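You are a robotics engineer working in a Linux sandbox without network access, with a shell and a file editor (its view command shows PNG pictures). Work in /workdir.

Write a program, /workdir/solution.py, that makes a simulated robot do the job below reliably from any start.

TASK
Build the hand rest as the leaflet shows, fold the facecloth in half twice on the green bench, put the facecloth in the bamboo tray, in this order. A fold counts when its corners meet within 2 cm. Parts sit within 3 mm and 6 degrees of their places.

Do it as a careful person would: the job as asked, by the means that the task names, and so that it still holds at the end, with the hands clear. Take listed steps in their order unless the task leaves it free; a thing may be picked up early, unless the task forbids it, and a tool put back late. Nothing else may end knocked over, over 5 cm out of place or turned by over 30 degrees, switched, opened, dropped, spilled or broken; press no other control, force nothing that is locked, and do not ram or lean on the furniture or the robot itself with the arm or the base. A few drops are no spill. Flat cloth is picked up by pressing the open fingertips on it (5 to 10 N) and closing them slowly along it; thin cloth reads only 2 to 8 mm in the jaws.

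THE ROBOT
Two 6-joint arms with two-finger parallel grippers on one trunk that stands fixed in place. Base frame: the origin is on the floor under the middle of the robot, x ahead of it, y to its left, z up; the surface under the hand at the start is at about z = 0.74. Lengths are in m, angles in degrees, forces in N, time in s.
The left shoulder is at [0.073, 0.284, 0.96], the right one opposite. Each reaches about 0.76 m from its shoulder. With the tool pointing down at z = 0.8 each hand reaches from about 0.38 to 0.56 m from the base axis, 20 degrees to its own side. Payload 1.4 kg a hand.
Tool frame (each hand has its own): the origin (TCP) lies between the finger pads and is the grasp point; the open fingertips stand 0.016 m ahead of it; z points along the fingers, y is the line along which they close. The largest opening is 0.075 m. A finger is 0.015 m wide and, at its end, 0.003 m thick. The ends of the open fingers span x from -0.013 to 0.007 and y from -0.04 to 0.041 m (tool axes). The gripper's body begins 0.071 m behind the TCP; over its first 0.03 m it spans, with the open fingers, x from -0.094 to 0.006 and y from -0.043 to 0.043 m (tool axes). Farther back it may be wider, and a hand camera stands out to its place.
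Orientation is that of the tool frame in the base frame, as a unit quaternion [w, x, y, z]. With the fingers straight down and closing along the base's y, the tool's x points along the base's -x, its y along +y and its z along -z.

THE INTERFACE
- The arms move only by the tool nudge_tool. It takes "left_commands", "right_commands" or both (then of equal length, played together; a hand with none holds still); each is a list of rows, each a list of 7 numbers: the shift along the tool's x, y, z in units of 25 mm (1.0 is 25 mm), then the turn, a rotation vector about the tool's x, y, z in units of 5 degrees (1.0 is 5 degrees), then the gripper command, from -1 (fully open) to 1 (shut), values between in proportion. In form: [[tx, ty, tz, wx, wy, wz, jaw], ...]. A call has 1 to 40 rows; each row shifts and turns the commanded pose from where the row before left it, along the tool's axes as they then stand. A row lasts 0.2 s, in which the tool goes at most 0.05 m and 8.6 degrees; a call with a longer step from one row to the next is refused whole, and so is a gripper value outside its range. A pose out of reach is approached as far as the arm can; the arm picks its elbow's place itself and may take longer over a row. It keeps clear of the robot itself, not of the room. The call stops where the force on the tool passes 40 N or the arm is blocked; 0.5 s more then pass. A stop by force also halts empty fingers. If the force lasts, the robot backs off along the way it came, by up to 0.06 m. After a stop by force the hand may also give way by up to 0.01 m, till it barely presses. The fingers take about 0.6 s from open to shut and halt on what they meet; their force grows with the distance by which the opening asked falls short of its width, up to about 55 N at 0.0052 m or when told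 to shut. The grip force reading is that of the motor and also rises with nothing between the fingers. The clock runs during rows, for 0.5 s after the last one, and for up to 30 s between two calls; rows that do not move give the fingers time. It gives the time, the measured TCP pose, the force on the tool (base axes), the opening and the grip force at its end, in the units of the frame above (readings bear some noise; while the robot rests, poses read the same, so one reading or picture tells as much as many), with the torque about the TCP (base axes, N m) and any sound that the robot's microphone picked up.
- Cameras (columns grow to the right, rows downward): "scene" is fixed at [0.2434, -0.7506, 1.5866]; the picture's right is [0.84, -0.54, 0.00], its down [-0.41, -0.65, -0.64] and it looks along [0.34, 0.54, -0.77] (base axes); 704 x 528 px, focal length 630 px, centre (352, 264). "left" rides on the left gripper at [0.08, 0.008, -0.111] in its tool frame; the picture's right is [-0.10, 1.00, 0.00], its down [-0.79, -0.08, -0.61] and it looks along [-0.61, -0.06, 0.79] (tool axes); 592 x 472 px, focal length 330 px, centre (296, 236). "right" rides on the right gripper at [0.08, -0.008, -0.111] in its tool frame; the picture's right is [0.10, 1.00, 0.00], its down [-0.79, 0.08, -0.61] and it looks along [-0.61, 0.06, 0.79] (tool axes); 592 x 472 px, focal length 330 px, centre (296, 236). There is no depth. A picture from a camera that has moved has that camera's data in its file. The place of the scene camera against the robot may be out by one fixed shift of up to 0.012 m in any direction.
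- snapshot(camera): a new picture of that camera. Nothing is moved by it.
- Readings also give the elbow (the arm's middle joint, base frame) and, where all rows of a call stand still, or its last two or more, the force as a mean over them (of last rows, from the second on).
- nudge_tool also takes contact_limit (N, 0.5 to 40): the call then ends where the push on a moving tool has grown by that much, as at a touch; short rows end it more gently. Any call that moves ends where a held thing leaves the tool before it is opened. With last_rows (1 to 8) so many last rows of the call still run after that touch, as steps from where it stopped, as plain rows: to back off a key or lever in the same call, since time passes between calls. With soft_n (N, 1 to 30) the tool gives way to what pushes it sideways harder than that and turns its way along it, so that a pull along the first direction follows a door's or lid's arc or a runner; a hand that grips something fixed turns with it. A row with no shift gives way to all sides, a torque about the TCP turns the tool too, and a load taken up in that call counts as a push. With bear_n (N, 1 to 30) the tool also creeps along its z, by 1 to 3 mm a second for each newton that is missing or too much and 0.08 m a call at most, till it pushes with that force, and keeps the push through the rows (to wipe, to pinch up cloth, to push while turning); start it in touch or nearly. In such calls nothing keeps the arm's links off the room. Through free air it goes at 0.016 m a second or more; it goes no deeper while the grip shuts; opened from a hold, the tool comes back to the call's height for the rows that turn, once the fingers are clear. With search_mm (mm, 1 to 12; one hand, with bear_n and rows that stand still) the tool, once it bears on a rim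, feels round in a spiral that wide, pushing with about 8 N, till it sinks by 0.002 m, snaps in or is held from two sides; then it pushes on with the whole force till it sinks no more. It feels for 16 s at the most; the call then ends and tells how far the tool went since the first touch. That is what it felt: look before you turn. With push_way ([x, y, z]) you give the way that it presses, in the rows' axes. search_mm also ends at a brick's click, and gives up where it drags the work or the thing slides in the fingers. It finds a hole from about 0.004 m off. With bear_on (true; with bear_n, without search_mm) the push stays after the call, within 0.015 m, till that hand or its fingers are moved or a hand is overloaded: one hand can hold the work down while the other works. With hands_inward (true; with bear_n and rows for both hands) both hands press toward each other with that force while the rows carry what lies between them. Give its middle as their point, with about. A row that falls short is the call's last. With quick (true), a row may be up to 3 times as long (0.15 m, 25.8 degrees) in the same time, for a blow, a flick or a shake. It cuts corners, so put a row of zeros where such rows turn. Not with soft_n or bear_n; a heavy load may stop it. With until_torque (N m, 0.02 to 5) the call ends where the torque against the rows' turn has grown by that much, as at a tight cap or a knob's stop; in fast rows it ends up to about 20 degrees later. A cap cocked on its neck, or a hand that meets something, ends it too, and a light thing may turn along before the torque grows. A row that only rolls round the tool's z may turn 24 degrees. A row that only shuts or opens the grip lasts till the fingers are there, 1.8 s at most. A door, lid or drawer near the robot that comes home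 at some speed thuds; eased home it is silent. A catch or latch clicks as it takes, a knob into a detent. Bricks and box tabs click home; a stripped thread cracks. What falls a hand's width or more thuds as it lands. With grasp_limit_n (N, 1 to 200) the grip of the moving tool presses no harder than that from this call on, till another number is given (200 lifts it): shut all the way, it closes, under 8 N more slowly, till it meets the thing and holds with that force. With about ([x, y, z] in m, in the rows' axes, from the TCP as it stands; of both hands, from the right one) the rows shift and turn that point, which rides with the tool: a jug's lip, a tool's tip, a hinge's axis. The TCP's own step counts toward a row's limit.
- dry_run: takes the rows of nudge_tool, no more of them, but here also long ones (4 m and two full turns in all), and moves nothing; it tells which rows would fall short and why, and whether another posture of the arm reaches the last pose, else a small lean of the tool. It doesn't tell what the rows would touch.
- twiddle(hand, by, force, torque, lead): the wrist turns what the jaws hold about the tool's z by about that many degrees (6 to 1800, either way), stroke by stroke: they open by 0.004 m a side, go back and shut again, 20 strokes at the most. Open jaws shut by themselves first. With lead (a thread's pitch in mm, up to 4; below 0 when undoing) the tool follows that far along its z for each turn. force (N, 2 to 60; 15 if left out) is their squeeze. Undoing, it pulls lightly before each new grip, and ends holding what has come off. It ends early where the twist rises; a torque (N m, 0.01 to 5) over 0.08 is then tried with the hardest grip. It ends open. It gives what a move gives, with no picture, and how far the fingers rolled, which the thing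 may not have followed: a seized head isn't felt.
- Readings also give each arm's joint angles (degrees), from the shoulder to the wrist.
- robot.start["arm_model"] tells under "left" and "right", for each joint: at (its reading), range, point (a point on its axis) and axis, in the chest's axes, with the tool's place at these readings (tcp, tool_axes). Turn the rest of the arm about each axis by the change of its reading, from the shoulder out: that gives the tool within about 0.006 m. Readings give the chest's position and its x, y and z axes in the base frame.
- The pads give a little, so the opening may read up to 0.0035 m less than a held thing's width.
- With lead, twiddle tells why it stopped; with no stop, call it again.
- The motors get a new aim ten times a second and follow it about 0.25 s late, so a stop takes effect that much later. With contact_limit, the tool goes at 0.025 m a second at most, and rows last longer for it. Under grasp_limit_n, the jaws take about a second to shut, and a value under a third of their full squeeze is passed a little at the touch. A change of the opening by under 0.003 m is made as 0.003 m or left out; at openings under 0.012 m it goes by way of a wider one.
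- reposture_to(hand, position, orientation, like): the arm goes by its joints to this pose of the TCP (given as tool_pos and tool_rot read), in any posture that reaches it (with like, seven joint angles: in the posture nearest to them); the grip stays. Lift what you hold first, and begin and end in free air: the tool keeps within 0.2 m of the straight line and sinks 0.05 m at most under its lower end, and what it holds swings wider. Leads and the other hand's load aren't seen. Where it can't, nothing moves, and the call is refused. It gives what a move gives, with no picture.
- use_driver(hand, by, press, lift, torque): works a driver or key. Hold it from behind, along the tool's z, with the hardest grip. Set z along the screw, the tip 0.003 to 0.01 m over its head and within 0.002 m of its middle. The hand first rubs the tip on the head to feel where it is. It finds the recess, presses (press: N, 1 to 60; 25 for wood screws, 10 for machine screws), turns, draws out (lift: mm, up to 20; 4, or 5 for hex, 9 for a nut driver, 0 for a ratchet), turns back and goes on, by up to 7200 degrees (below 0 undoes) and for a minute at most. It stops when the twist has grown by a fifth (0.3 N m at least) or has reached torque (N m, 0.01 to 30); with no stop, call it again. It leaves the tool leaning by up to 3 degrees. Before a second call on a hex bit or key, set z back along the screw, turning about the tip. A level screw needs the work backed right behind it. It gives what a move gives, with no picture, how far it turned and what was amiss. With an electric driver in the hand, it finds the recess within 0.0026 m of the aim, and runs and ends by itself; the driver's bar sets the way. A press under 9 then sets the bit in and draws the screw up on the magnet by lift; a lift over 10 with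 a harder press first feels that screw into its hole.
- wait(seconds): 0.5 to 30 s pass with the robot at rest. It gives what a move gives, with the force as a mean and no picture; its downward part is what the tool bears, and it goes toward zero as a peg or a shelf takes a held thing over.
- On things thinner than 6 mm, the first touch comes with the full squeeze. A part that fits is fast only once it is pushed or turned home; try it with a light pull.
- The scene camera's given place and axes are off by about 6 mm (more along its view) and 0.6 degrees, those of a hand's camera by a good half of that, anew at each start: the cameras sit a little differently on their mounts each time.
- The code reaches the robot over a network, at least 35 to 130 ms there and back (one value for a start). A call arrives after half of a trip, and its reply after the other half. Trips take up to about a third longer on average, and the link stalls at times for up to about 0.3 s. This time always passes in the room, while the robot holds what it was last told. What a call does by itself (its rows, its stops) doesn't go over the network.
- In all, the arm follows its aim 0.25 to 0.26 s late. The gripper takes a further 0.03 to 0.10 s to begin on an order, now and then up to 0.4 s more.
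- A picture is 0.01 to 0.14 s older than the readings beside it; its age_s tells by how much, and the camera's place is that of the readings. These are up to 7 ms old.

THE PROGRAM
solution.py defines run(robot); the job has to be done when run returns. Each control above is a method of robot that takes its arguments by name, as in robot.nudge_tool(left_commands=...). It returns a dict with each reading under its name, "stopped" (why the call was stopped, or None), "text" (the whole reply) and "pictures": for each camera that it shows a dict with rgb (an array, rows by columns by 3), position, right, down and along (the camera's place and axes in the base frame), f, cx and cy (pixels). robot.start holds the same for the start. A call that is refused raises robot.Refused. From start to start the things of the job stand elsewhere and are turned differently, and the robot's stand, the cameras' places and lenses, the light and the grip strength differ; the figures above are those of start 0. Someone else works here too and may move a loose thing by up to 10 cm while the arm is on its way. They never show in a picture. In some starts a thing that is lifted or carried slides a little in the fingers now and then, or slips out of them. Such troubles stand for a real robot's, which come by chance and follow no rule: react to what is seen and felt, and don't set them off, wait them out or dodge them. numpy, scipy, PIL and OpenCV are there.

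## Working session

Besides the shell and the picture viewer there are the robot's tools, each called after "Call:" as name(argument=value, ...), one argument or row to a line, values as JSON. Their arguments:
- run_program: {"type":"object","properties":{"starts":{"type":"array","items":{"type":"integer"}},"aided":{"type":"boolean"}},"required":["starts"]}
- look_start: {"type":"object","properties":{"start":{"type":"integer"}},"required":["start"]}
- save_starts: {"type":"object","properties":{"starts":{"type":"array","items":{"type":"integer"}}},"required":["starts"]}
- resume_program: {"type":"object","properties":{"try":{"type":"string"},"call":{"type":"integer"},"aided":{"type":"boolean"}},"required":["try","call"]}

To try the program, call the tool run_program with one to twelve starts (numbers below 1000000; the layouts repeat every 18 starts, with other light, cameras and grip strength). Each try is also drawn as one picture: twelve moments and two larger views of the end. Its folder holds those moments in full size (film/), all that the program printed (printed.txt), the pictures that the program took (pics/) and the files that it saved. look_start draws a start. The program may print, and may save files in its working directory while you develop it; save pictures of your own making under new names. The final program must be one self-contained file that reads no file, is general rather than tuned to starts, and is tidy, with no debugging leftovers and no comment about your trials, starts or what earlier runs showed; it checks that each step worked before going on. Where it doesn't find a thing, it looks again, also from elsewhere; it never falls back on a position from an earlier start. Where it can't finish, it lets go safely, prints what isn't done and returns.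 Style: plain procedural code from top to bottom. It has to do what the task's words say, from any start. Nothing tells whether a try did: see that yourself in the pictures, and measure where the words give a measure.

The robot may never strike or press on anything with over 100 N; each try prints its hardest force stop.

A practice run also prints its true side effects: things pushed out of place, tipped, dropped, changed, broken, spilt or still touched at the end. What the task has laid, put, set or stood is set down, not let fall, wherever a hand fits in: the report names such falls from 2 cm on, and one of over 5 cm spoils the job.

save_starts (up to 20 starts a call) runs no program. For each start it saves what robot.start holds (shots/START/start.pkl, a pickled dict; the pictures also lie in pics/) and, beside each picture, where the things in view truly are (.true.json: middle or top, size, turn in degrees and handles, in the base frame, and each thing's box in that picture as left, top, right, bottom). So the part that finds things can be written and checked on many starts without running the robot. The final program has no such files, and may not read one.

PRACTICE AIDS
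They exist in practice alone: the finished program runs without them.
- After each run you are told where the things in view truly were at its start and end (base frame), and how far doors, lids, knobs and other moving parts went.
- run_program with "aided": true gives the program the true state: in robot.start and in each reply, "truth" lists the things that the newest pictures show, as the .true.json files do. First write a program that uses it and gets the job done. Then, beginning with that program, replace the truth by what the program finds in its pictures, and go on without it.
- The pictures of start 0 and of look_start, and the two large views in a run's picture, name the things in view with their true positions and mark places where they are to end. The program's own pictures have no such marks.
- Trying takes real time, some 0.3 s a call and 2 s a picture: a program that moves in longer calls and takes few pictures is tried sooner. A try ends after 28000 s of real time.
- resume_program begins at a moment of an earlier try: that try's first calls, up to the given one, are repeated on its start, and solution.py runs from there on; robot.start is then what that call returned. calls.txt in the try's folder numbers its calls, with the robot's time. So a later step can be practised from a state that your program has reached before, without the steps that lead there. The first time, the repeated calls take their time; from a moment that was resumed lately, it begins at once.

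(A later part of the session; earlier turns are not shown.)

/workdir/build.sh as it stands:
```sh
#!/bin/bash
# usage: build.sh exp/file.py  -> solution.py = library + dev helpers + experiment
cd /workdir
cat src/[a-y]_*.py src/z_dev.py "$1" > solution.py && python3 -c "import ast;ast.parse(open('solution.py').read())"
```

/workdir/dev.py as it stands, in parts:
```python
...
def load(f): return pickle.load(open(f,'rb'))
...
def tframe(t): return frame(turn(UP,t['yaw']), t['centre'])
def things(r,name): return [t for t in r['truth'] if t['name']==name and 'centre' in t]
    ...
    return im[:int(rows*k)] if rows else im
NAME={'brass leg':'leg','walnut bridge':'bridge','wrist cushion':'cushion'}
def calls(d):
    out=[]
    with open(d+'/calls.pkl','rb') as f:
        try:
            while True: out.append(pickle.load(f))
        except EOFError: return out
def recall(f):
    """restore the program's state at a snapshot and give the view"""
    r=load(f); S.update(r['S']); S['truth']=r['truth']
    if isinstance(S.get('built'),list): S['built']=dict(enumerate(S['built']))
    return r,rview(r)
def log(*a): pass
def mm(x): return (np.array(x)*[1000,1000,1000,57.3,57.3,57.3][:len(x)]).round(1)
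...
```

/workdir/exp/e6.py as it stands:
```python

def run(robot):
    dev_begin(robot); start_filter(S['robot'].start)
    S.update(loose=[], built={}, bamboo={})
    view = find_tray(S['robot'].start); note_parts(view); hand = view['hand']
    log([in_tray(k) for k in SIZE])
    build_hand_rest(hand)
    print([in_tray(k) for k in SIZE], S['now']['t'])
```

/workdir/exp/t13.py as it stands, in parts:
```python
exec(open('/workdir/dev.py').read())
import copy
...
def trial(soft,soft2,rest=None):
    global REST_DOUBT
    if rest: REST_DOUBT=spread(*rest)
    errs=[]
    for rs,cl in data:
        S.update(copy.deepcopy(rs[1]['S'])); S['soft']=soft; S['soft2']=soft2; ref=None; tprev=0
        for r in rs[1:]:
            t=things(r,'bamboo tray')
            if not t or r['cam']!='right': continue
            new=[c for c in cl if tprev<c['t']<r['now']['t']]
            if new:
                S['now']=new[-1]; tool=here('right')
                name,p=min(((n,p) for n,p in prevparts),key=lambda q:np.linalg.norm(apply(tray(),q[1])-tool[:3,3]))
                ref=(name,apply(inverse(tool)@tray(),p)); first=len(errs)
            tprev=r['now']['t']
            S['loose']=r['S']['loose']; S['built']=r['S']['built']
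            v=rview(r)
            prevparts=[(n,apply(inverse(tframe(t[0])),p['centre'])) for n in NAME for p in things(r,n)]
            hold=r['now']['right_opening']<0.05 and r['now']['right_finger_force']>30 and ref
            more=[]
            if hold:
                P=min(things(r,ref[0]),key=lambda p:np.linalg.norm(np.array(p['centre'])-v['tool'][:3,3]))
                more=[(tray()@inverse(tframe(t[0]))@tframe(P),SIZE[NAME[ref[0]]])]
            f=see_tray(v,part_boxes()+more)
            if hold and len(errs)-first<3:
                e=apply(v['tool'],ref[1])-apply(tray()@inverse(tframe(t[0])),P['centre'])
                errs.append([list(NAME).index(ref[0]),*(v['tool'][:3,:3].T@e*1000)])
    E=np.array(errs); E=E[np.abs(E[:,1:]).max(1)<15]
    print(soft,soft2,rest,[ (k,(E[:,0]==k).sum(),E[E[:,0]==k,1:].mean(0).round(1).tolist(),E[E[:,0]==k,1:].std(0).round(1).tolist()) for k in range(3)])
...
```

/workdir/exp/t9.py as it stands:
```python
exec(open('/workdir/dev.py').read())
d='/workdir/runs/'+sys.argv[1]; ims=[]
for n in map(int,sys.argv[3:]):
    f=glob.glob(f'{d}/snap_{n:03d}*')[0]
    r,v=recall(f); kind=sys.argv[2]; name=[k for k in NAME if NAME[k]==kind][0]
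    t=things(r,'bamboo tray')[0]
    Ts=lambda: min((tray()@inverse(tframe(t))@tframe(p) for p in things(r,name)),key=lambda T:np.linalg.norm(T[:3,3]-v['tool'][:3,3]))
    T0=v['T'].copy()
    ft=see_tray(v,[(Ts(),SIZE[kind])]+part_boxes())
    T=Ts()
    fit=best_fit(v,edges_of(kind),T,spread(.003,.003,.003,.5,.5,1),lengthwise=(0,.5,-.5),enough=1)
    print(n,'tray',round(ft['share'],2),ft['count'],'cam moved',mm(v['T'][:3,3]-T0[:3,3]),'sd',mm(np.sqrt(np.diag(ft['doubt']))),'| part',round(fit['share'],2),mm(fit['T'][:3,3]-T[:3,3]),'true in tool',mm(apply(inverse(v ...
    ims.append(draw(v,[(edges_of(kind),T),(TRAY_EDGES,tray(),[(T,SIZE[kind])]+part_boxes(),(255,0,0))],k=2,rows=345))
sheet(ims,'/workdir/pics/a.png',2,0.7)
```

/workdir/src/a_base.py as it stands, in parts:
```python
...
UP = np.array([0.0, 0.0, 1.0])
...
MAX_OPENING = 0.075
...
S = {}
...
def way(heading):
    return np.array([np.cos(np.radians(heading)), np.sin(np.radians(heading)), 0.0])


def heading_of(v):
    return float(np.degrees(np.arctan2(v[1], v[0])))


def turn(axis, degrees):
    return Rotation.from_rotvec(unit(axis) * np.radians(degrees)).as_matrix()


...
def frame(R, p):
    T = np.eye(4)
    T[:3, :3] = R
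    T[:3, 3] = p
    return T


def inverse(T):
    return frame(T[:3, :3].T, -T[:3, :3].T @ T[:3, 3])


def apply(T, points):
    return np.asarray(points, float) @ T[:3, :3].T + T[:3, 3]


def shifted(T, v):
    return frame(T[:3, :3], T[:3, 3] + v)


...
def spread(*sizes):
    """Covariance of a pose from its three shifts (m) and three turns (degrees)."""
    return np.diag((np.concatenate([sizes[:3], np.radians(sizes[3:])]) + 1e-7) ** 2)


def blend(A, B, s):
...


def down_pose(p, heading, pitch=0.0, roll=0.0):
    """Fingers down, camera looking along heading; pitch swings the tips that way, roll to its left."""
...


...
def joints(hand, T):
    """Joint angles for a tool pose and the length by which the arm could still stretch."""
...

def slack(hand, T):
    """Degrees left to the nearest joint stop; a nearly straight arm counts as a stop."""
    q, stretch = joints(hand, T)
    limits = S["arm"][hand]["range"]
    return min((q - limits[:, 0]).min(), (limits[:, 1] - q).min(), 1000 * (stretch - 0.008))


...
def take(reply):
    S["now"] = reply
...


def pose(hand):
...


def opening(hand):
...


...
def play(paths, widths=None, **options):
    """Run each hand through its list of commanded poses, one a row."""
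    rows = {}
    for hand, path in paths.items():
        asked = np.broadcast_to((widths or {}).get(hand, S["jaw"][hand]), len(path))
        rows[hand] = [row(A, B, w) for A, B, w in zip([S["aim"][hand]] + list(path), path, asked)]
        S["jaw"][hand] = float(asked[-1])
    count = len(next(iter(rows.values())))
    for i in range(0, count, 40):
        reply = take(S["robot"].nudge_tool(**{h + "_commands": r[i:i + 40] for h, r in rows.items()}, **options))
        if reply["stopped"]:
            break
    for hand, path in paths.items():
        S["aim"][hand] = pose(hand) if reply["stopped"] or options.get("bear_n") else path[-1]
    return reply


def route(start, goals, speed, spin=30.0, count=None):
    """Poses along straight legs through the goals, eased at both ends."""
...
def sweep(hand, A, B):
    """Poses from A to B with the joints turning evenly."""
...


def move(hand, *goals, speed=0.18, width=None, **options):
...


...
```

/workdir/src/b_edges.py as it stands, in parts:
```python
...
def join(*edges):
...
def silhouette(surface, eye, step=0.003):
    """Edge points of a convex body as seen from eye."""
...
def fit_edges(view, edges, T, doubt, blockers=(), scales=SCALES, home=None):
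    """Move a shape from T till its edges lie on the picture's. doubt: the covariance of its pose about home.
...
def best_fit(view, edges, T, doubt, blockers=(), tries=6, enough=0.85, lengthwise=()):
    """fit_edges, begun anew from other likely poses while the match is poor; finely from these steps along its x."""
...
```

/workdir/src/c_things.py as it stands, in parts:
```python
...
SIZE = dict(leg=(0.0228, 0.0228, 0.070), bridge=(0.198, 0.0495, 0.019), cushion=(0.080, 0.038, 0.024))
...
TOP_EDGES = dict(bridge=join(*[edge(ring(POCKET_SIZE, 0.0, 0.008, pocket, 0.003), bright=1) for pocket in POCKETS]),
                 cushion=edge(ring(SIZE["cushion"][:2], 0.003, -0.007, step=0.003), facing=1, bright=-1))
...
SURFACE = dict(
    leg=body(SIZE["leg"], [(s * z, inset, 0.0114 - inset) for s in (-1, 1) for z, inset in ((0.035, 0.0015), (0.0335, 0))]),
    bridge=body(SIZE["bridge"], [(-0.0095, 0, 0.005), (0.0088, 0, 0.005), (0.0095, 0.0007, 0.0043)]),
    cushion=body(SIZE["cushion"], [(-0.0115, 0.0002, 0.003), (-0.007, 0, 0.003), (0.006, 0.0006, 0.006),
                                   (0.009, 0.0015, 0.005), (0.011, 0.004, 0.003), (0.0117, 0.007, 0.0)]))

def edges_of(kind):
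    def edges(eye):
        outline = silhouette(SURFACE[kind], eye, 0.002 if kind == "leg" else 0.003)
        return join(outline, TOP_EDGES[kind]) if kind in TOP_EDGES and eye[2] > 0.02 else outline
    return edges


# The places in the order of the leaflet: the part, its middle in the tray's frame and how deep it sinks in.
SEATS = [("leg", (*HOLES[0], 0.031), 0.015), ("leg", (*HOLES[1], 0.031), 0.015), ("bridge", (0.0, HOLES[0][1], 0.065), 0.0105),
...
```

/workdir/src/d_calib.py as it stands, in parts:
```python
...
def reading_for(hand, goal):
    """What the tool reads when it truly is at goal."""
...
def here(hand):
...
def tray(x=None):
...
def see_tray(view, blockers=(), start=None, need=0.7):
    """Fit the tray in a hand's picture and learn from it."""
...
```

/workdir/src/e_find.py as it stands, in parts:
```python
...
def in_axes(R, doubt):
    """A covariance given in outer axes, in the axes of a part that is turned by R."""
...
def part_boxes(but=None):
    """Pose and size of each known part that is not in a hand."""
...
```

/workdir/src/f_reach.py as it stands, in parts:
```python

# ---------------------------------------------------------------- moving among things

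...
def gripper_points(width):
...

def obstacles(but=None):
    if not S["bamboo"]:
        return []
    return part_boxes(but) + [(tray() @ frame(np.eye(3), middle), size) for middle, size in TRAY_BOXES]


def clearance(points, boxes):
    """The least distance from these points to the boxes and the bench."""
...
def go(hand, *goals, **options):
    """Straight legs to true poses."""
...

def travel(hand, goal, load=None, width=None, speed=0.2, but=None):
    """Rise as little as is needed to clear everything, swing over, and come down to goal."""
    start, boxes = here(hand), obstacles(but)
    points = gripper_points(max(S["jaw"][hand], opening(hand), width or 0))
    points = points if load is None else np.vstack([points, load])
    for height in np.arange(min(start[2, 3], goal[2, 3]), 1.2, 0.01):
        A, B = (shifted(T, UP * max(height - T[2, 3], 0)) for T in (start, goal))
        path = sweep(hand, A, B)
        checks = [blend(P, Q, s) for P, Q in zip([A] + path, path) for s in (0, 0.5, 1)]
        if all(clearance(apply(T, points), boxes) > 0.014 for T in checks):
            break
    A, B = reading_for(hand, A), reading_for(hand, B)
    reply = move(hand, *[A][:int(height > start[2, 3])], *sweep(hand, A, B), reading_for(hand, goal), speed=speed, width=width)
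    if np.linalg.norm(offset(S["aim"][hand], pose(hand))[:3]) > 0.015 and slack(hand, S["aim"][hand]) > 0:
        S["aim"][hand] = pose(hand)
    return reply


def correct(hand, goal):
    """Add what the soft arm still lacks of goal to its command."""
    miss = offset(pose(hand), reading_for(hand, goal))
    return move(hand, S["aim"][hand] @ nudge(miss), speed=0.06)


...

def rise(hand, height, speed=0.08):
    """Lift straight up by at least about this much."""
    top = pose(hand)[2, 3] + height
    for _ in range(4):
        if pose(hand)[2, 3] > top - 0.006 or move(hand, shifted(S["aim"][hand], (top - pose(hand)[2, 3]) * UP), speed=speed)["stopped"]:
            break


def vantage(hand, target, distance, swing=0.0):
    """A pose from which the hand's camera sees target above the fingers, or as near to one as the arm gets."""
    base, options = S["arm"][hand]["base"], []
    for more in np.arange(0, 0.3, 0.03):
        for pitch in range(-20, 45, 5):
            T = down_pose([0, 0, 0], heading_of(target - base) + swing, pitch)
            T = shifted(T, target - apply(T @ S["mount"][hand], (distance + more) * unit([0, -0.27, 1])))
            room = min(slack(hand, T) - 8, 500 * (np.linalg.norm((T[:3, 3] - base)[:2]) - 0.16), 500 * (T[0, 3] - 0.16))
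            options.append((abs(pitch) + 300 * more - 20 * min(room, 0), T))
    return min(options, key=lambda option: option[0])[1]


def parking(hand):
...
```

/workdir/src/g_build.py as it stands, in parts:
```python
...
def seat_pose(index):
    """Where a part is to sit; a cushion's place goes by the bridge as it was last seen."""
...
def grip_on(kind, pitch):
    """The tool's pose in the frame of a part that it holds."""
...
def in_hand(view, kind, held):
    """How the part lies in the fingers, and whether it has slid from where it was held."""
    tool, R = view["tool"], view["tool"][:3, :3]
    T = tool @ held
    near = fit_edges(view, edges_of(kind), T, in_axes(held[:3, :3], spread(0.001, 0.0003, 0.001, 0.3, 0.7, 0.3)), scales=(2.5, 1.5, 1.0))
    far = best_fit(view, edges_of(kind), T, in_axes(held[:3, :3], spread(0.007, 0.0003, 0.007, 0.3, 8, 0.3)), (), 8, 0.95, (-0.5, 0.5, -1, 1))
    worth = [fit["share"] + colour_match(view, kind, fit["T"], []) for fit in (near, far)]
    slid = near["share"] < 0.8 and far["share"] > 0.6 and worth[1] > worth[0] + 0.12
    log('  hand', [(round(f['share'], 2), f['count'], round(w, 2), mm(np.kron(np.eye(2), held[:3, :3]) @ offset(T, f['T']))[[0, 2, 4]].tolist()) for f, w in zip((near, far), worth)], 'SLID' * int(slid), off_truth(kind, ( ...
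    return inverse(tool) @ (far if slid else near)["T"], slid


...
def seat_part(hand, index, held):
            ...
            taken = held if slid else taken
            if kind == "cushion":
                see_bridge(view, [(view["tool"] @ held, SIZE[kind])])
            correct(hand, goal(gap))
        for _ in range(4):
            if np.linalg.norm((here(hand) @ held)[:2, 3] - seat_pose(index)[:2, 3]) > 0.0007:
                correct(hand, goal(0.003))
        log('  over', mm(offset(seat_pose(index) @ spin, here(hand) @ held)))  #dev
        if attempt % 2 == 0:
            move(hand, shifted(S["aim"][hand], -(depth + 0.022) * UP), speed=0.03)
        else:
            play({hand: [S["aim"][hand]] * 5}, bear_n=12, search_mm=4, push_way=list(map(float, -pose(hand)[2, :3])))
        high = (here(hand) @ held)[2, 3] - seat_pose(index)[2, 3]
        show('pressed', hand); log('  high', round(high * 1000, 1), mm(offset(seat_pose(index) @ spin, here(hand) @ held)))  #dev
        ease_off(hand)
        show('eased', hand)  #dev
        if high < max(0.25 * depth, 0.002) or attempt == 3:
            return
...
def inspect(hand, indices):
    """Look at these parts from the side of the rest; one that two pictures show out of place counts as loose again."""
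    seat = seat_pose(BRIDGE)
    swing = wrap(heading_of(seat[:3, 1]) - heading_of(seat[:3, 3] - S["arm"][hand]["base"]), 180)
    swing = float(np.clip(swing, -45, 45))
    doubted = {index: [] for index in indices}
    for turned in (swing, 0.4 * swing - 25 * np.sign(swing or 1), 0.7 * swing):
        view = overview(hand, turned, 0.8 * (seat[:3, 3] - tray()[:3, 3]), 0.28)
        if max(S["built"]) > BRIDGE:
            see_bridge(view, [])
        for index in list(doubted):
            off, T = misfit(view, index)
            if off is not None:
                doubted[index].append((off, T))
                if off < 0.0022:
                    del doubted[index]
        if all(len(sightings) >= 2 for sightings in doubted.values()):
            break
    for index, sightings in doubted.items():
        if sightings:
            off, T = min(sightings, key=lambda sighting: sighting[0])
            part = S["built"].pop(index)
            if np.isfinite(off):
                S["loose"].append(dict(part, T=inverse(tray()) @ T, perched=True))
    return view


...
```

```bash
cd /workdir && python3 exp/t9.py 009_start19 cushion 21 22 && cp pics/a.png pics/b.png && python3 exp/t9.py 009_start22 cushion 26 27; python3 - <<'E'
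import cv2,numpy as np
a=cv2.imread('/workdir/pics/a.png');b=cv2.imread('/workdir/pics/b.png');cv2.imwrite('/workdir/pics/a.png',np.vstack([b,a]))
E
```

```text
21 tray 0.87 189 cam moved [ 0.3 -0.   0.1] sd [0.1 0.3 0.2 0.2 0.2 0.1] | part 0.86 [ 1.2  0.5 -0.6] true in tool [-0.9  0.9 10.5] fit in tool [-2.2  1.  11.2]
22 tray 0.94 143 cam moved [ 0.1 -1.  -0.3] sd [0.2 0.2 0.6 0.2 0.2 0.1] | part 0.74 [-1.  -1.7  2. ] true in tool [-1.5  0.6  8.2] fit in tool [-0.  -0.7  6.2]
26 tray 0.86 186 cam moved [ 0.3  0.2 -0. ] sd [0.1 0.3 0.2 0.2 0.2 0.1] | part 0.88 [ 0.6 -0.2 -0.7] true in tool [-1.2  1.3 11.4] fit in tool [-1.8  1.1 12. ]
27 tray 0.92 119 cam moved [-0.5 -0.6 -0.1] sd [0.2 0.3 0.6 0.2 0.2 0.1] | part 0.75 [ 1.8 -4.3 -1.2] true in tool [-1.2  3.  11.5] fit in tool [-2.4 -1.6 12.7]
```

View /workdir/pics/a.png

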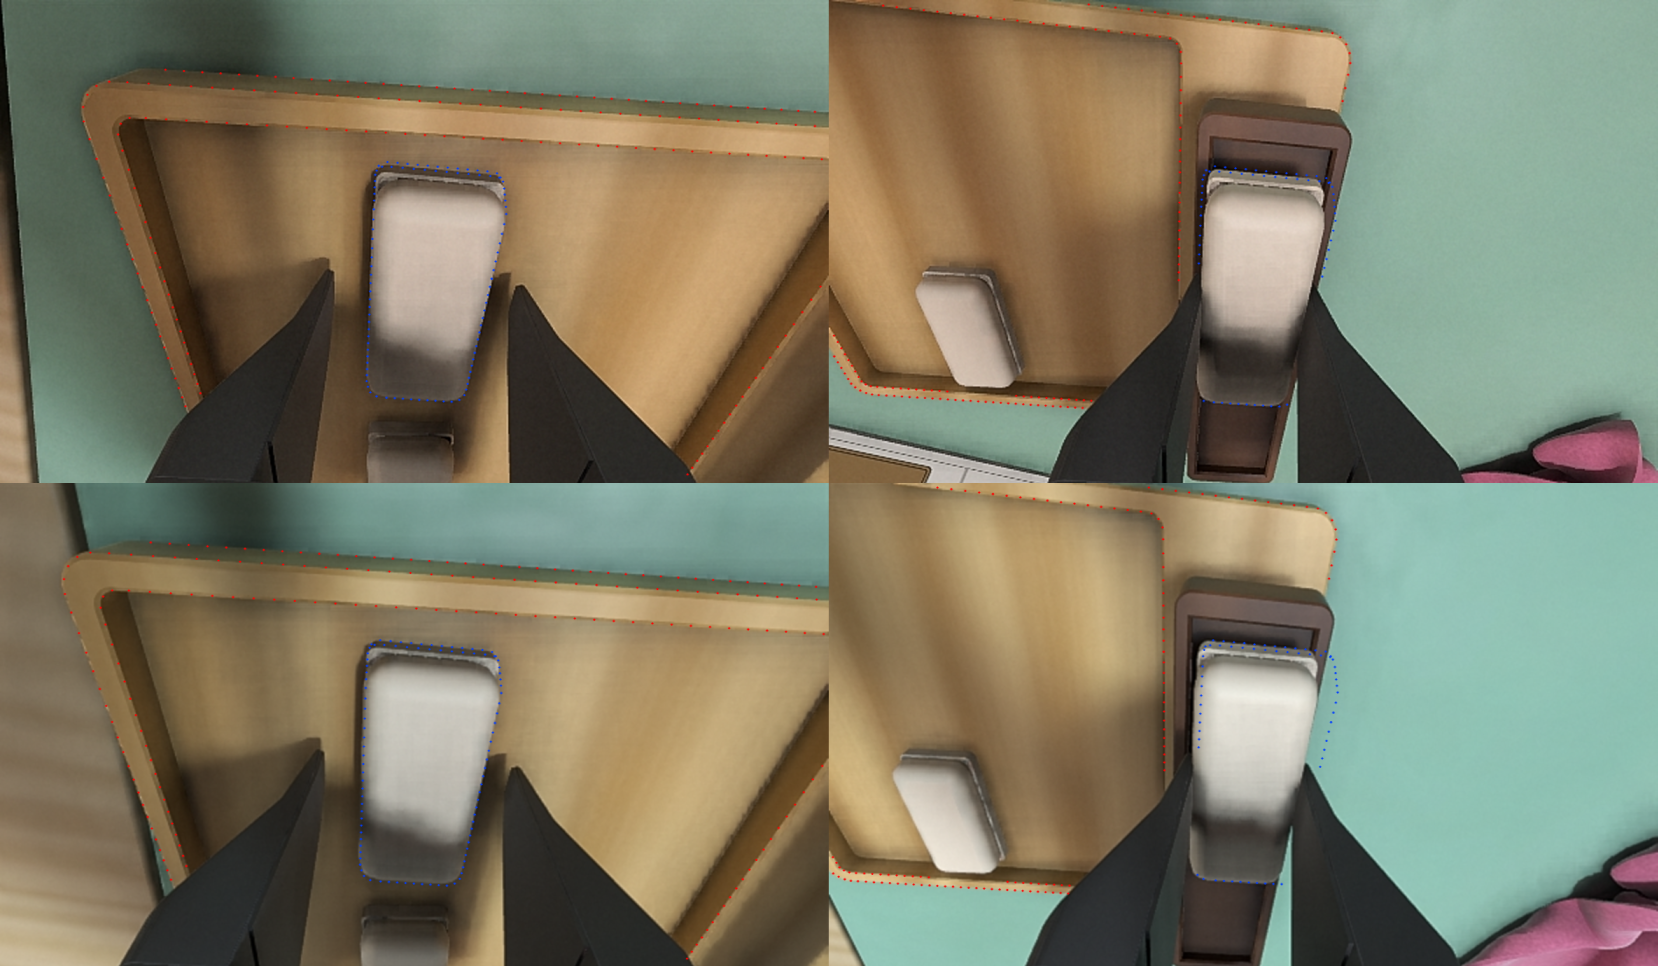

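```bash
cd /workdir && python3 - <<'E'
p='src/c_things.py'; s=open(p).read()
old=s[s.index('def edges_of(kind):'):s.index('# The places in the order')]
new='''def edges_of(kind, squeeze=1.0):
    """The edges of a part as a function of the eye's place; squeeze: the share of its width left in a grip."""
    scale = np.array([1.0, squeeze, 1.0])

    def edges(eye):
        outline = silhouette(SURFACE[kind] * scale, eye, 0.002 if kind == "leg" else 0.003)
        if kind in TOP_EDGES and eye[2] > 0.02:
            return join(outline, dict(TOP_EDGES[kind], p=TOP_EDGES[kind]["p"] * scale))
        return outline
    return edges


'''
s=s.replace(old,new); open(p,'w').write(s)
E
cat > exp/t14.py <<'E'
exec(open('/workdir/dev.py').read())
for d in sorted(glob.glob('/workdir/runs/009_start*')):
    n=0
    for f in sorted(glob.glob(d+'/snap_*tray_view*')):
        r=load(f); h=r['cam']; o=r['now'][h+'_opening']
        if not (0.029<o<0.037 and r['now'][h+'_finger_force']>30): continue
        n+=1
        if n>1: continue
        r,v=recall(f)
        held0=inverse(grip_on('cushion',0))
        t=things(r,'bamboo tray')
        if not t: continue
        Tt=min((tray()@inverse(tframe(t[0]))@tframe(p) for p in things(r,'wrist cushion')),key=lambda T:np.linalg.norm(T[:3,3]-v['tool'][:3,3]))
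        see_tray(v,[(Tt,SIZE['cushion'])]+part_boxes())
        lean=np.degrees(np.arccos(-v['tool'][2,2]))
        H=inverse(v['tool'])@Tt
        R=H[:3,:3]; sq=Rotation.from_rotvec(np.cross(R[:,1]*np.sign(R[1,1]),[0,1,0])).as_matrix()
        H=frame(sq@R,H[:3,3]*[1,0,1]); T=v['tool']@H
        out=[]
        for s in (1,0.97,0.95,0.93,0.91,0.89):
            near=fit_edges(v,edges_of('cushion',s),T,in_axes(H[:3,:3],spread(0.001,0.0003,0.001,0.3,0.7,0.3)),scales=(2.5,1.5,1.0))
            out.append((round(near['share'],2),mm(inverse(v['tool'])[:3,:3]@(near['T']-T)[:3,3])[[0,2]].tolist()))
        print(d[-2:],o,r['now'][h+'_finger_force'],round(lean),mm(H[:3,3]),out)
E
python3 exp/t14.py
```

```text
18 0.0332 53.5 0 [-3.3  0.  12.3] [(0.66, [-0.9, 1.1]), (0.77, [-0.6, 0.4]), (0.72, [-0.9, 1.1]), (0.85, [-0.7, 0.7]), (0.84, [-0.4, 0.0]), (0.72, [-0.2, -0.5])]
19 0.0329 56.4 1 [-2.2  0.   8.2] [(0.65, [1.7, -0.9]), (0.67, [-0.5, 0.5]), (0.74, [-0.4, 0.1]), (0.72, [-1.0, 1.4]), (0.85, [-0.7, 0.9]), (0.8, [1.3, -0.1])]
20 0.0332 54.5 0 [-4.4 -0.   9.4] [(0.47, [0.2, -0.5]), (0.51, [-0.3, 1.5]), (0.61, [-0.7, 2.9]), (0.72, [1.1, 2.1]), (0.76, [1.3, 1.5]), (0.76, [1.6, 0.9])]
22 0.0332 50.0 1 [-1.7  0.  11.5] [(0.52, [-0.1, 0.0]), (0.63, [-0.3, 0.6]), (0.6, [-0.5, 0.9]), (0.79, [-0.5, 0.8]), (0.86, [-0.2, 0.3]), (0.84, [0.0, -0.3])]
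23 0.0331 50.9 0 [-1.8  0.  13.1] [(0.54, [0.3, 0.6]), (0.69, [0.3, 0.7]), (0.66, [-0.1, 1.3]), (0.81, [0.1, 1.0]), (0.86, [0.4, 0.4]), (0.77, [1.4, -0.3])]
24 0.0332 47.8 0 [-4.6 -0.   9.3] [(0.58, [0.6, 0.7]), (0.76, [0.2, 1.7]), (0.62, [-0.2, 2.3]), (0.78, [0.0, 1.9]), (0.85, [0.3, 1.3]), (0.8, [0.6, 0.7])]
25 0.0331 56.6 1 [-0.6  0.  11. ] [(0.47, [0.2, 0.6]), (0.63, [-0.3, 1.1]), (0.62, [0.0, 0.9]), (0.67, [-0.1, 1.1]), (0.74, [0.3, 0.5]), (0.62, [0.7, -0.1])]
27 0.0332 51.3 0 [-2.1  0.  10.8] [(0.49, [-0.8, -0.0]), (0.6, [-0.8, 0.2]), (0.73, [-1.2, 2.1]), (0.75, [0.5, 1.2]), (0.82, [0.7, 0.5]), (0.85, [1.0, 0.0])]
28 0.0332 49.5 1 [-0.7 -0.  11.2] [(0.55, [0.6, -0.4]), (0.79, [-1.4, 1.2]), (0.77, [-1.2, 0.8]), (0.85, [-1.4, 1.4]), (0.93, [-1.2, 0.7]), (0.91, [-0.9, 0.1])]
30 0.0331 47.8 1 [-4.3 -0.   9.4] [(0.66, [0.5, 0.3]), (0.68, [0.6, -0.0]), (0.57, [0.3, 0.6]), (0.57, [0.5, 0.3]), (0.58, [0.6, -0.1]), (0.57, [0.7, -0.4])]
33 0.033 55.1 1 [-0.9  0.  10.1] [(0.42, [-0.4, 0.2]), (0.44, [-0.6, 0.5]), (0.48, [-0.3, 0.4]), (0.59, [-0.9, 1.1]), (0.77, [-0.7, 0.7]), (0.66, [-0.3, 0.1])]
```

```bash
cd /workdir && python3 - <<'E'
exec(open('/workdir/dev.py').read())
import re, collections
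cnt=collections.Counter()
for d in sorted(glob.glob('/workdir/runs/00[89]_start*')):
    for c in calls(d):
        t=c['reply'].get('text','')
        first=t.split('\n')[0]
        key=re.sub(r'[-\d.]+','#',first)[:230]
        cnt[(c['name'],key,str(re.sub(r'[-\d.]+','#',str(c['reply'].get('stopped'))))[:60])]+=1
for k,v in cnt.most_common(40): print(v,k)
E
for s in 25 27; do echo "#### $s"; cut -c1-200 runs/009_start$s/log.txt | grep -v "tray 0\.[89]\|closed\|eased\|loose\|bridge 0\.[89]" | sed -n '28,52p'; done
```

```text
2997 ('nudge_tool', 't: #', 'None')
103 ('nudge_tool', 't: #', 'stopped in row # (right hand): the force on the tool changed')
8 ('nudge_tool', 't: #', 'stopped in row # (right hand): it sank and bears again, or i')
3 ('nudge_tool', 't: #', 'stopped in row # (right hand): the held thing left the tool;')
1 ('nudge_tool', 't: #', 'stopped in row # (right hand): the force on the tool passed ')
#### 25
[  79.1]   hand [(0.84, 220, 1.83, [-0.6, -1.4, -0.2]), (0.86, 219, 1.85, [-2.3, -1.1, 0.2])]  err [-0.3 -0.5  0. ]
[  80.6]   hand [(0.83, 220, 1.83, [-0.6, -1.4, -0.2]), (0.85, 219, 1.85, [-2.3, -1.1, 0.3])]  err [ 0.9 -0.8  1. ]
[  83.3]   over [-0.2  0.2 12.4  0.1  0.1  0. ]
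[  85.4] pressed    r p=[ 0.4713 -0.3495  0.8254] err=[ 0.6 -0.2 14.3] rot=[-0.2 -0.   0.1] F=[0.2, 0.3, 8.3] open=0.0498 ff=58.6 stop=None
[  85.4]   high 0.3 [ 0.3 -1.1  0.3 -0.   0.  -0.2]
[  93.3]   sits 2 0.92 300 0.99 [-0.1  0.7 -0.4  0.2  0.3  0.2] off 0.5 [([0.4, 112.5, 65.0], 0, 0)]
[  93.3] ===== 3 cushion right 11 [ 56.  -50.6   7.2] lean 0.0
[  97.6]   part 0.86 98 0.83 [ 0.1  0.8 -0.   0.   0.1  1.3] err [-0.3  0.  -0.8]
[ 100.7]   part 0.83 98 0.88 [0.  0.  0.1 0.1 0.2 0.1] err [-0.3  0.  -0.7]
[ 105.6]   hand [(0.5, 63, 1.33, [0.7, 0.5, -0.1]), (0.83, 64, 1.57, [-0.3, 6.4, -11.3])] SLID err [-1.7 -0.5 -7.7]
[ 107.0]   hand [(0.91, 63, 1.78, [0.0, 0.2, -0.1]), (0.93, 62, 1.8, [0.1, 0.6, -1.7])]  err [-2.3 -0.9 -6.3]
[ 108.2]   hand [(0.88, 63, 1.78, [-0.1, 0.2, -0.0]), (0.89, 62, 1.78, [-0.1, 0.6, -1.2])]  err [-1.2 -0.8 -6.9]
[ 113.3]   over [-6.2  4.1  6.1 -0.8 -2.1  0.1]
[ 115.2] pressed    r p=[ 0.5126 -0.3101  0.8489] err=[-27.6 -12.3  14.9] rot=[  3.8 -22.3   1.9] F=[-1.2, -0.6, 3.8] open=0.0331 ff=57.4 stop=None
[ 115.2]   high -3.0 [ 2.   1.9 -3.  -0.9 -2.   0.1]
[ 125.7]   tray 0.07 92
[ 128.9] locate right 0.9284788370132446 271 [ 0.3723 -0.262   0.7519]
[ 128.9]   bridge 0.13 176 [-0.4  2.7  1.  -0.  -0.   0.4] err [ 1.7 67.8 23. ]
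[ 128.9]   sits 3 0.15 78 0.34 [-2.8 -5.  -1.2  0.1 -0.   0.2] off 5.1 [([-56.9, -52.3, 8.0], -2, 0), ([-29.2, 75.9, 77.0], -50, 23)]
[ 133.2]   bridge 0.13 183 [-0.3  0.6  0.8 -0.   0.   0.1] err [ 1.8 65.6 22.8]
[ 133.2]   sits 3 0.24 98 0.39 [ 2.5 -9.7 -3.4  0.2 -0.   0.7] off 10.6 [([-56.9, -52.3, 8.0], -2, 0), ([-29.2, 75.9, 77.0], -50, 23)]
[ 135.3] ===== 3 cushion right 14 [-57.7 -51.8   8. ] lean 0.0
[ 139.0]   part 0.81 98 1.0 [ 0.1 -0.1 -0.1  0.   0.1  0.4] err [-0.9  0.6 -0.1]
[ 142.2]   part 0.84 98 1.0 [-0.5 -0.  -0.1  0.   0.2 -0. ] err [-0.4  0.6 -0.1]
[ 147.1]   hand [(0.39, 63, 0.86, [-0.1, 0.9, -0.3]), (0.67, 64, 1.08, [-1.4, 7.2, -11.9])] SLID err [-1.5  0.2 -8. ]
#### 27
[  90.2]   hand [(0.91, 202, 1.8, [0.5, -0.9, 0.5]), (0.92, 203, 1.81, [0.7, -1.0, 0.6])]  err [ 1.1  0.9 -0.3]
[  91.7]   hand [(0.91, 202, 1.79, [0.5, -0.9, 0.5]), (0.91, 203, 1.79, [0.7, -1.1, 0.6])]  err [ 1.4  0.5 -0.5]
[  94.4]   over [-0.2  0.2 13.  -0.1 -0.1  0.1]
[  96.6] pressed    r p=[ 0.4389 -0.4319  0.8244] err=[ 0.7 -2.  16.7] rot=[ 0.2 -0.3 -0.1] F=[2.2, 0.8, 9.5] open=0.0498 ff=53.3 stop=None
[  96.6]   high -0.8 [-0.1 -0.4 -0.8 -0.2 -0.2  0.1]
[ 104.3]   sits 2 0.92 299 0.91 [ 0.3 -0.5  0.3  0.5 -0.5 -0. ] off 0.6 [([-0.6, 111.0, 65.0], 1, 0)]
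[ 104.3] ===== 3 cushion right 10 [ 56.4 -51.6   7.5] lean 0.0
[ 108.3]   part 0.93 98 0.99 [ 0.2  0.1 -0.1  0.   0.1  0.1] err [-1.4 -0.7 -0.7]
[ 111.3]   part 0.82 98 1.0 [ 0.1 -0.1 -0.1  0.   0.2  0.1] err [-1.5 -0.6 -0.8]
[ 116.4]   hand [(0.64, 62, 1.37, [-0.6, 0.7, 0.1]), (0.77, 62, 1.55, [-4.6, 7.5, -5.6])] SLID err [-3.1  1.1 -7.9]
[ 117.9]   hand [(0.76, 62, 1.54, [-0.9, 0.6, 0.2]), (0.91, 65, 1.7, [2.9, 0.2, -6.6])] SLID err [-0.6 -0.7 -7.3]
[ 119.6]   hand [(0.93, 52, 1.8, [0.1, -0.2, -0.0]), (0.92, 52, 1.78, [0.2, -0.2, -0.3])]  err [-0.1 -0.2 -7.2]
[ 124.5]   over [-8.2  2.7  7.5 -0.8 -2.7  0.1]
[ 126.5] pressed    r p=[ 0.4909 -0.4188  0.8473] err=[-37.1  -5.8  19.6] rot=[  2.7 -20.4   0.4] F=[-7.8, 2.3, 3.9] open=0.0332 ff=51.2 stop=None
[ 126.5]   high -4.3 [ 1.   0.1 -4.3 -1.  -3.4  0.1]
[ 136.4]   tray 0.09 96
[ 139.8] locate right 0.8930823802947998 252 [ 0.3958 -0.2649  0.7512]
[ 139.8]   bridge 0.31 184 [ 0.9 -0.7  0.5 -0.   0.   0. ] err [ 3.6 31.5 21.5]
[ 139.8]   sits 3 0.43 76 0.35 [ 1.7  2.   0.2 -0.3  0.4  2.1] off 3.3 [([-57.0, -51.7, 8.0], -2, 0), ([-37.6, 98.5, 78.0], -29, 23)]
[ 144.0]   bridge 0.16 109 [ 0.9 -0.   0.6 -0.  -0.   0.2] err [ 3.6 32.2 21.6]
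[ 144.0]   sits 3 0.3 78 0.44 [ 3.8 -0.7 -2.4  0.1 -0.8  0.4] off 5.3 [([-57.0, -51.7, 8.0], -2, 0), ([-37.6, 98.5, 78.0], -29, 23)]
[ 153.8] ===== 3 cushion right 14 [-56.8 -53.1   7.4] lean 0.0
[ 157.1]   part 0.88 98 1.0 [ 0.2  0.6 -0.2 -0.  -0.1 -0.1] err [ 0.3 -0.7 -0.8]
[ 160.5]   part 0.92 98 1.0 [-0.1  0.2 -0.1 -0.  -0.1 -0.1] err [ 0.2 -0.5 -0.8]
[ 165.6]   hand [(0.55, 62, 1.44, [-0.6, 1.1, 0.0]), (0.9, 62, 1.81, [-1.3, 7.3, -12.8])] SLID err [-1.  -0.4 -7.6]
```

```bash
cd /workdir && python3 - <<'E'
p='src/a_base.py'; s=open(p).read()
old=s[s.index('def slack(hand, T):'):s.index('# ---------------------------------------------------------------- moving')]
s=s.replace(old,'')
s=s.replace('''    for i in range(0, count, 40):
        reply = take(S["robot"].nudge_tool(**{h + "_commands": r[i:i + 40] for h, r in rows.items()}, **options))
        if reply["stopped"]:
            break
    for hand, path in paths.items():
        S["aim"][hand] = pose(hand) if reply["stopped"] or options.get("bear_n") else path[-1]
    return reply
''','''    for i in range(0, count, 40):
        reply = take(S["robot"].nudge_tool(**{h + "_commands": r[i:i + 40] for h, r in rows.items()}, **options))
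        reply["short"] = "out of reach" in reply["text"]
        if reply["stopped"] or reply["short"]:
            log('  cut short:', reply['stopped'], reply['text'][-300:] if reply['short'] else '') if 'force on the tool changed' not in str(reply['stopped']) else 0  #dev
            break
    for hand, path in paths.items():
        S["aim"][hand] = pose(hand) if reply["stopped"] or reply["short"] or options.get("bear_n") else path[-1]
    return reply
''')
open(p,'w').write(s)

p='src/f_reach.py'; s=open(p).read()
s=s.replace('''def obstacles(but=None):''','''OPEN_GRIPPER = gripper_points(MAX_OPENING)


def slack(hand, T):
    """Degrees left to the nearest joint stop; a nearly straight arm and the robot's own stand count as stops."""
    arm, (q, stretch), points = S["arm"][hand], joints(hand, T), apply(T, OPEN_GRIPPER)
    stand = np.maximum(np.maximum(points[:, 0] - 0.167, points[:, 2] - 0.877), np.abs(points[:, 1]) - 0.425).min()
    column = np.linalg.norm(points[:, :2] - arm["base"][:2], axis=1).min() - 0.078
    return min((q - arm["range"][:, 0]).min(), (arm["range"][:, 1] - q).min(), 150 - q[2], 1000 * min(stretch - 0.008, stand, column))


def within_reach(hand, T):
    """T, with the tool leaning outward as little as the arm needs to get there."""
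    axis = way(heading_of(T[:3, 3] - S["arm"][hand]["base"]) - 90)
    options = [frame(turn(axis, lean) @ T[:3, :3], T[:3, 3]) for lean in range(0, 43, 3)]
    return next((P for P in options if slack(hand, P) > 3), None) if slack(hand, T) > 3 else max(
        options, key=lambda P: min(slack(hand, P), 3.0))


def obstacles(but=None):''').replace('''    return next((P for P in options if slack(hand, P) > 3), None) if slack(hand, T) > 3 else max(
        options, key=lambda P: min(slack(hand, P), 3.0))
''','''    return max(options, key=lambda P: min(slack(hand, P), 3.0))
''')
old=s[s.index('def travel('):s.index('def correct(')]
new='''def travel(hand, goal, load=None, width=None, speed=0.2, but=None):
    """Rise as little as is needed to clear everything, swing over, and come down to goal."""
    boxes, points = obstacles(but), gripper_points(max(S["jaw"][hand], opening(hand), width or 0))
    points = points if load is None else np.vstack([points, load])
    for _ in range(3):
        start = here(hand)
        for height in np.arange(min(start[2, 3], goal[2, 3]), 1.2, 0.01):
            A, B = (within_reach(hand, shifted(T, UP * (height - T[2, 3]))) if height > T[2, 3] else T for T in (start, goal))
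            path = sweep(hand, A, B)
            checks = [blend(P, Q, s) for P, Q in zip([A] + path, path) for s in (0, 0.5, 1)]
            if all(clearance(apply(T, points), boxes) > 0.014 for T in checks):
                break
        A, B = reading_for(hand, A), reading_for(hand, B)
        reply = move(hand, *[A][:int(height > start[2, 3])], *sweep(hand, A, B), speed=speed, width=width)
        if not (reply["short"] or reply["stopped"]) or np.linalg.norm(pose(hand)[:3, 3] - B[:3, 3]) < 0.02:
            return go(hand, goal, speed=speed) if height > goal[2, 3] else reply
    return reply


'''
s=s.replace(old,new)
old=s[s.index('def rise('):s.index('def vantage(')]
new='''def rise(hand, height, speed=0.08):
    """Lift straight up by at least about this much."""
    top = pose(hand)[2, 3] + height
    for _ in range(4):
        if pose(hand)[2, 3] < top - 0.006:
            reply = move(hand, shifted(S["aim"][hand], (top - pose(hand)[2, 3]) * UP), speed=speed)
            if reply["stopped"] or reply["short"]:
                break


'''
s=s.replace(old,new)
open(p,'w').write(s)

p='src/g_build.py'; s=open(p).read()
s=s.replace('''    tool, R = view["tool"], view["tool"][:3, :3]
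    T = tool @ held
    near = fit_edges(view, edges_of(kind), T,''','''    tool, T = view["tool"], view["tool"] @ held
    edges = edges_of(kind, min(1.0, (opening(view["hand"]) + 0.0013) / SIZE[kind][1]))
    near = fit_edges(view, edges, T,''')
s=s.replace('far = best_fit(view, edges_of(kind), T,','far = best_fit(view, edges, T,')
s=s.replace('slid = near["share"] < 0.8 and far["share"] > 0.6 and worth[1] > worth[0] + 0.12','slid = near["share"] < 0.65 and far["share"] > 0.7 and worth[1] > worth[0] + 0.25')
s=s.replace('''        if attempt % 2 == 0:
''','''        if np.linalg.norm((here(hand) @ held)[:2, 3] - seat_pose(index)[:2, 3]) > 0.004 and attempt < 3:
            continue
        if attempt % 2 == 0:
''')
s=s.replace('if off < 0.0022:','if off < 0.0017:')
open(p,'w').write(s)
E
./build.sh exp/e6.py && python3 - <<'E'
exec(open('/workdir/dev.py').read())
import time
t=time.time()
for i in range(200): slack('right',down_pose([0.4,-0.2,0.8],0))
print((time.time()-t)/200)
print(slack('right',parking('right')), slack('left',parking('left')))
E
```

```text
0.00016293883323669433
14.824488048616772 14.833553115080178
```

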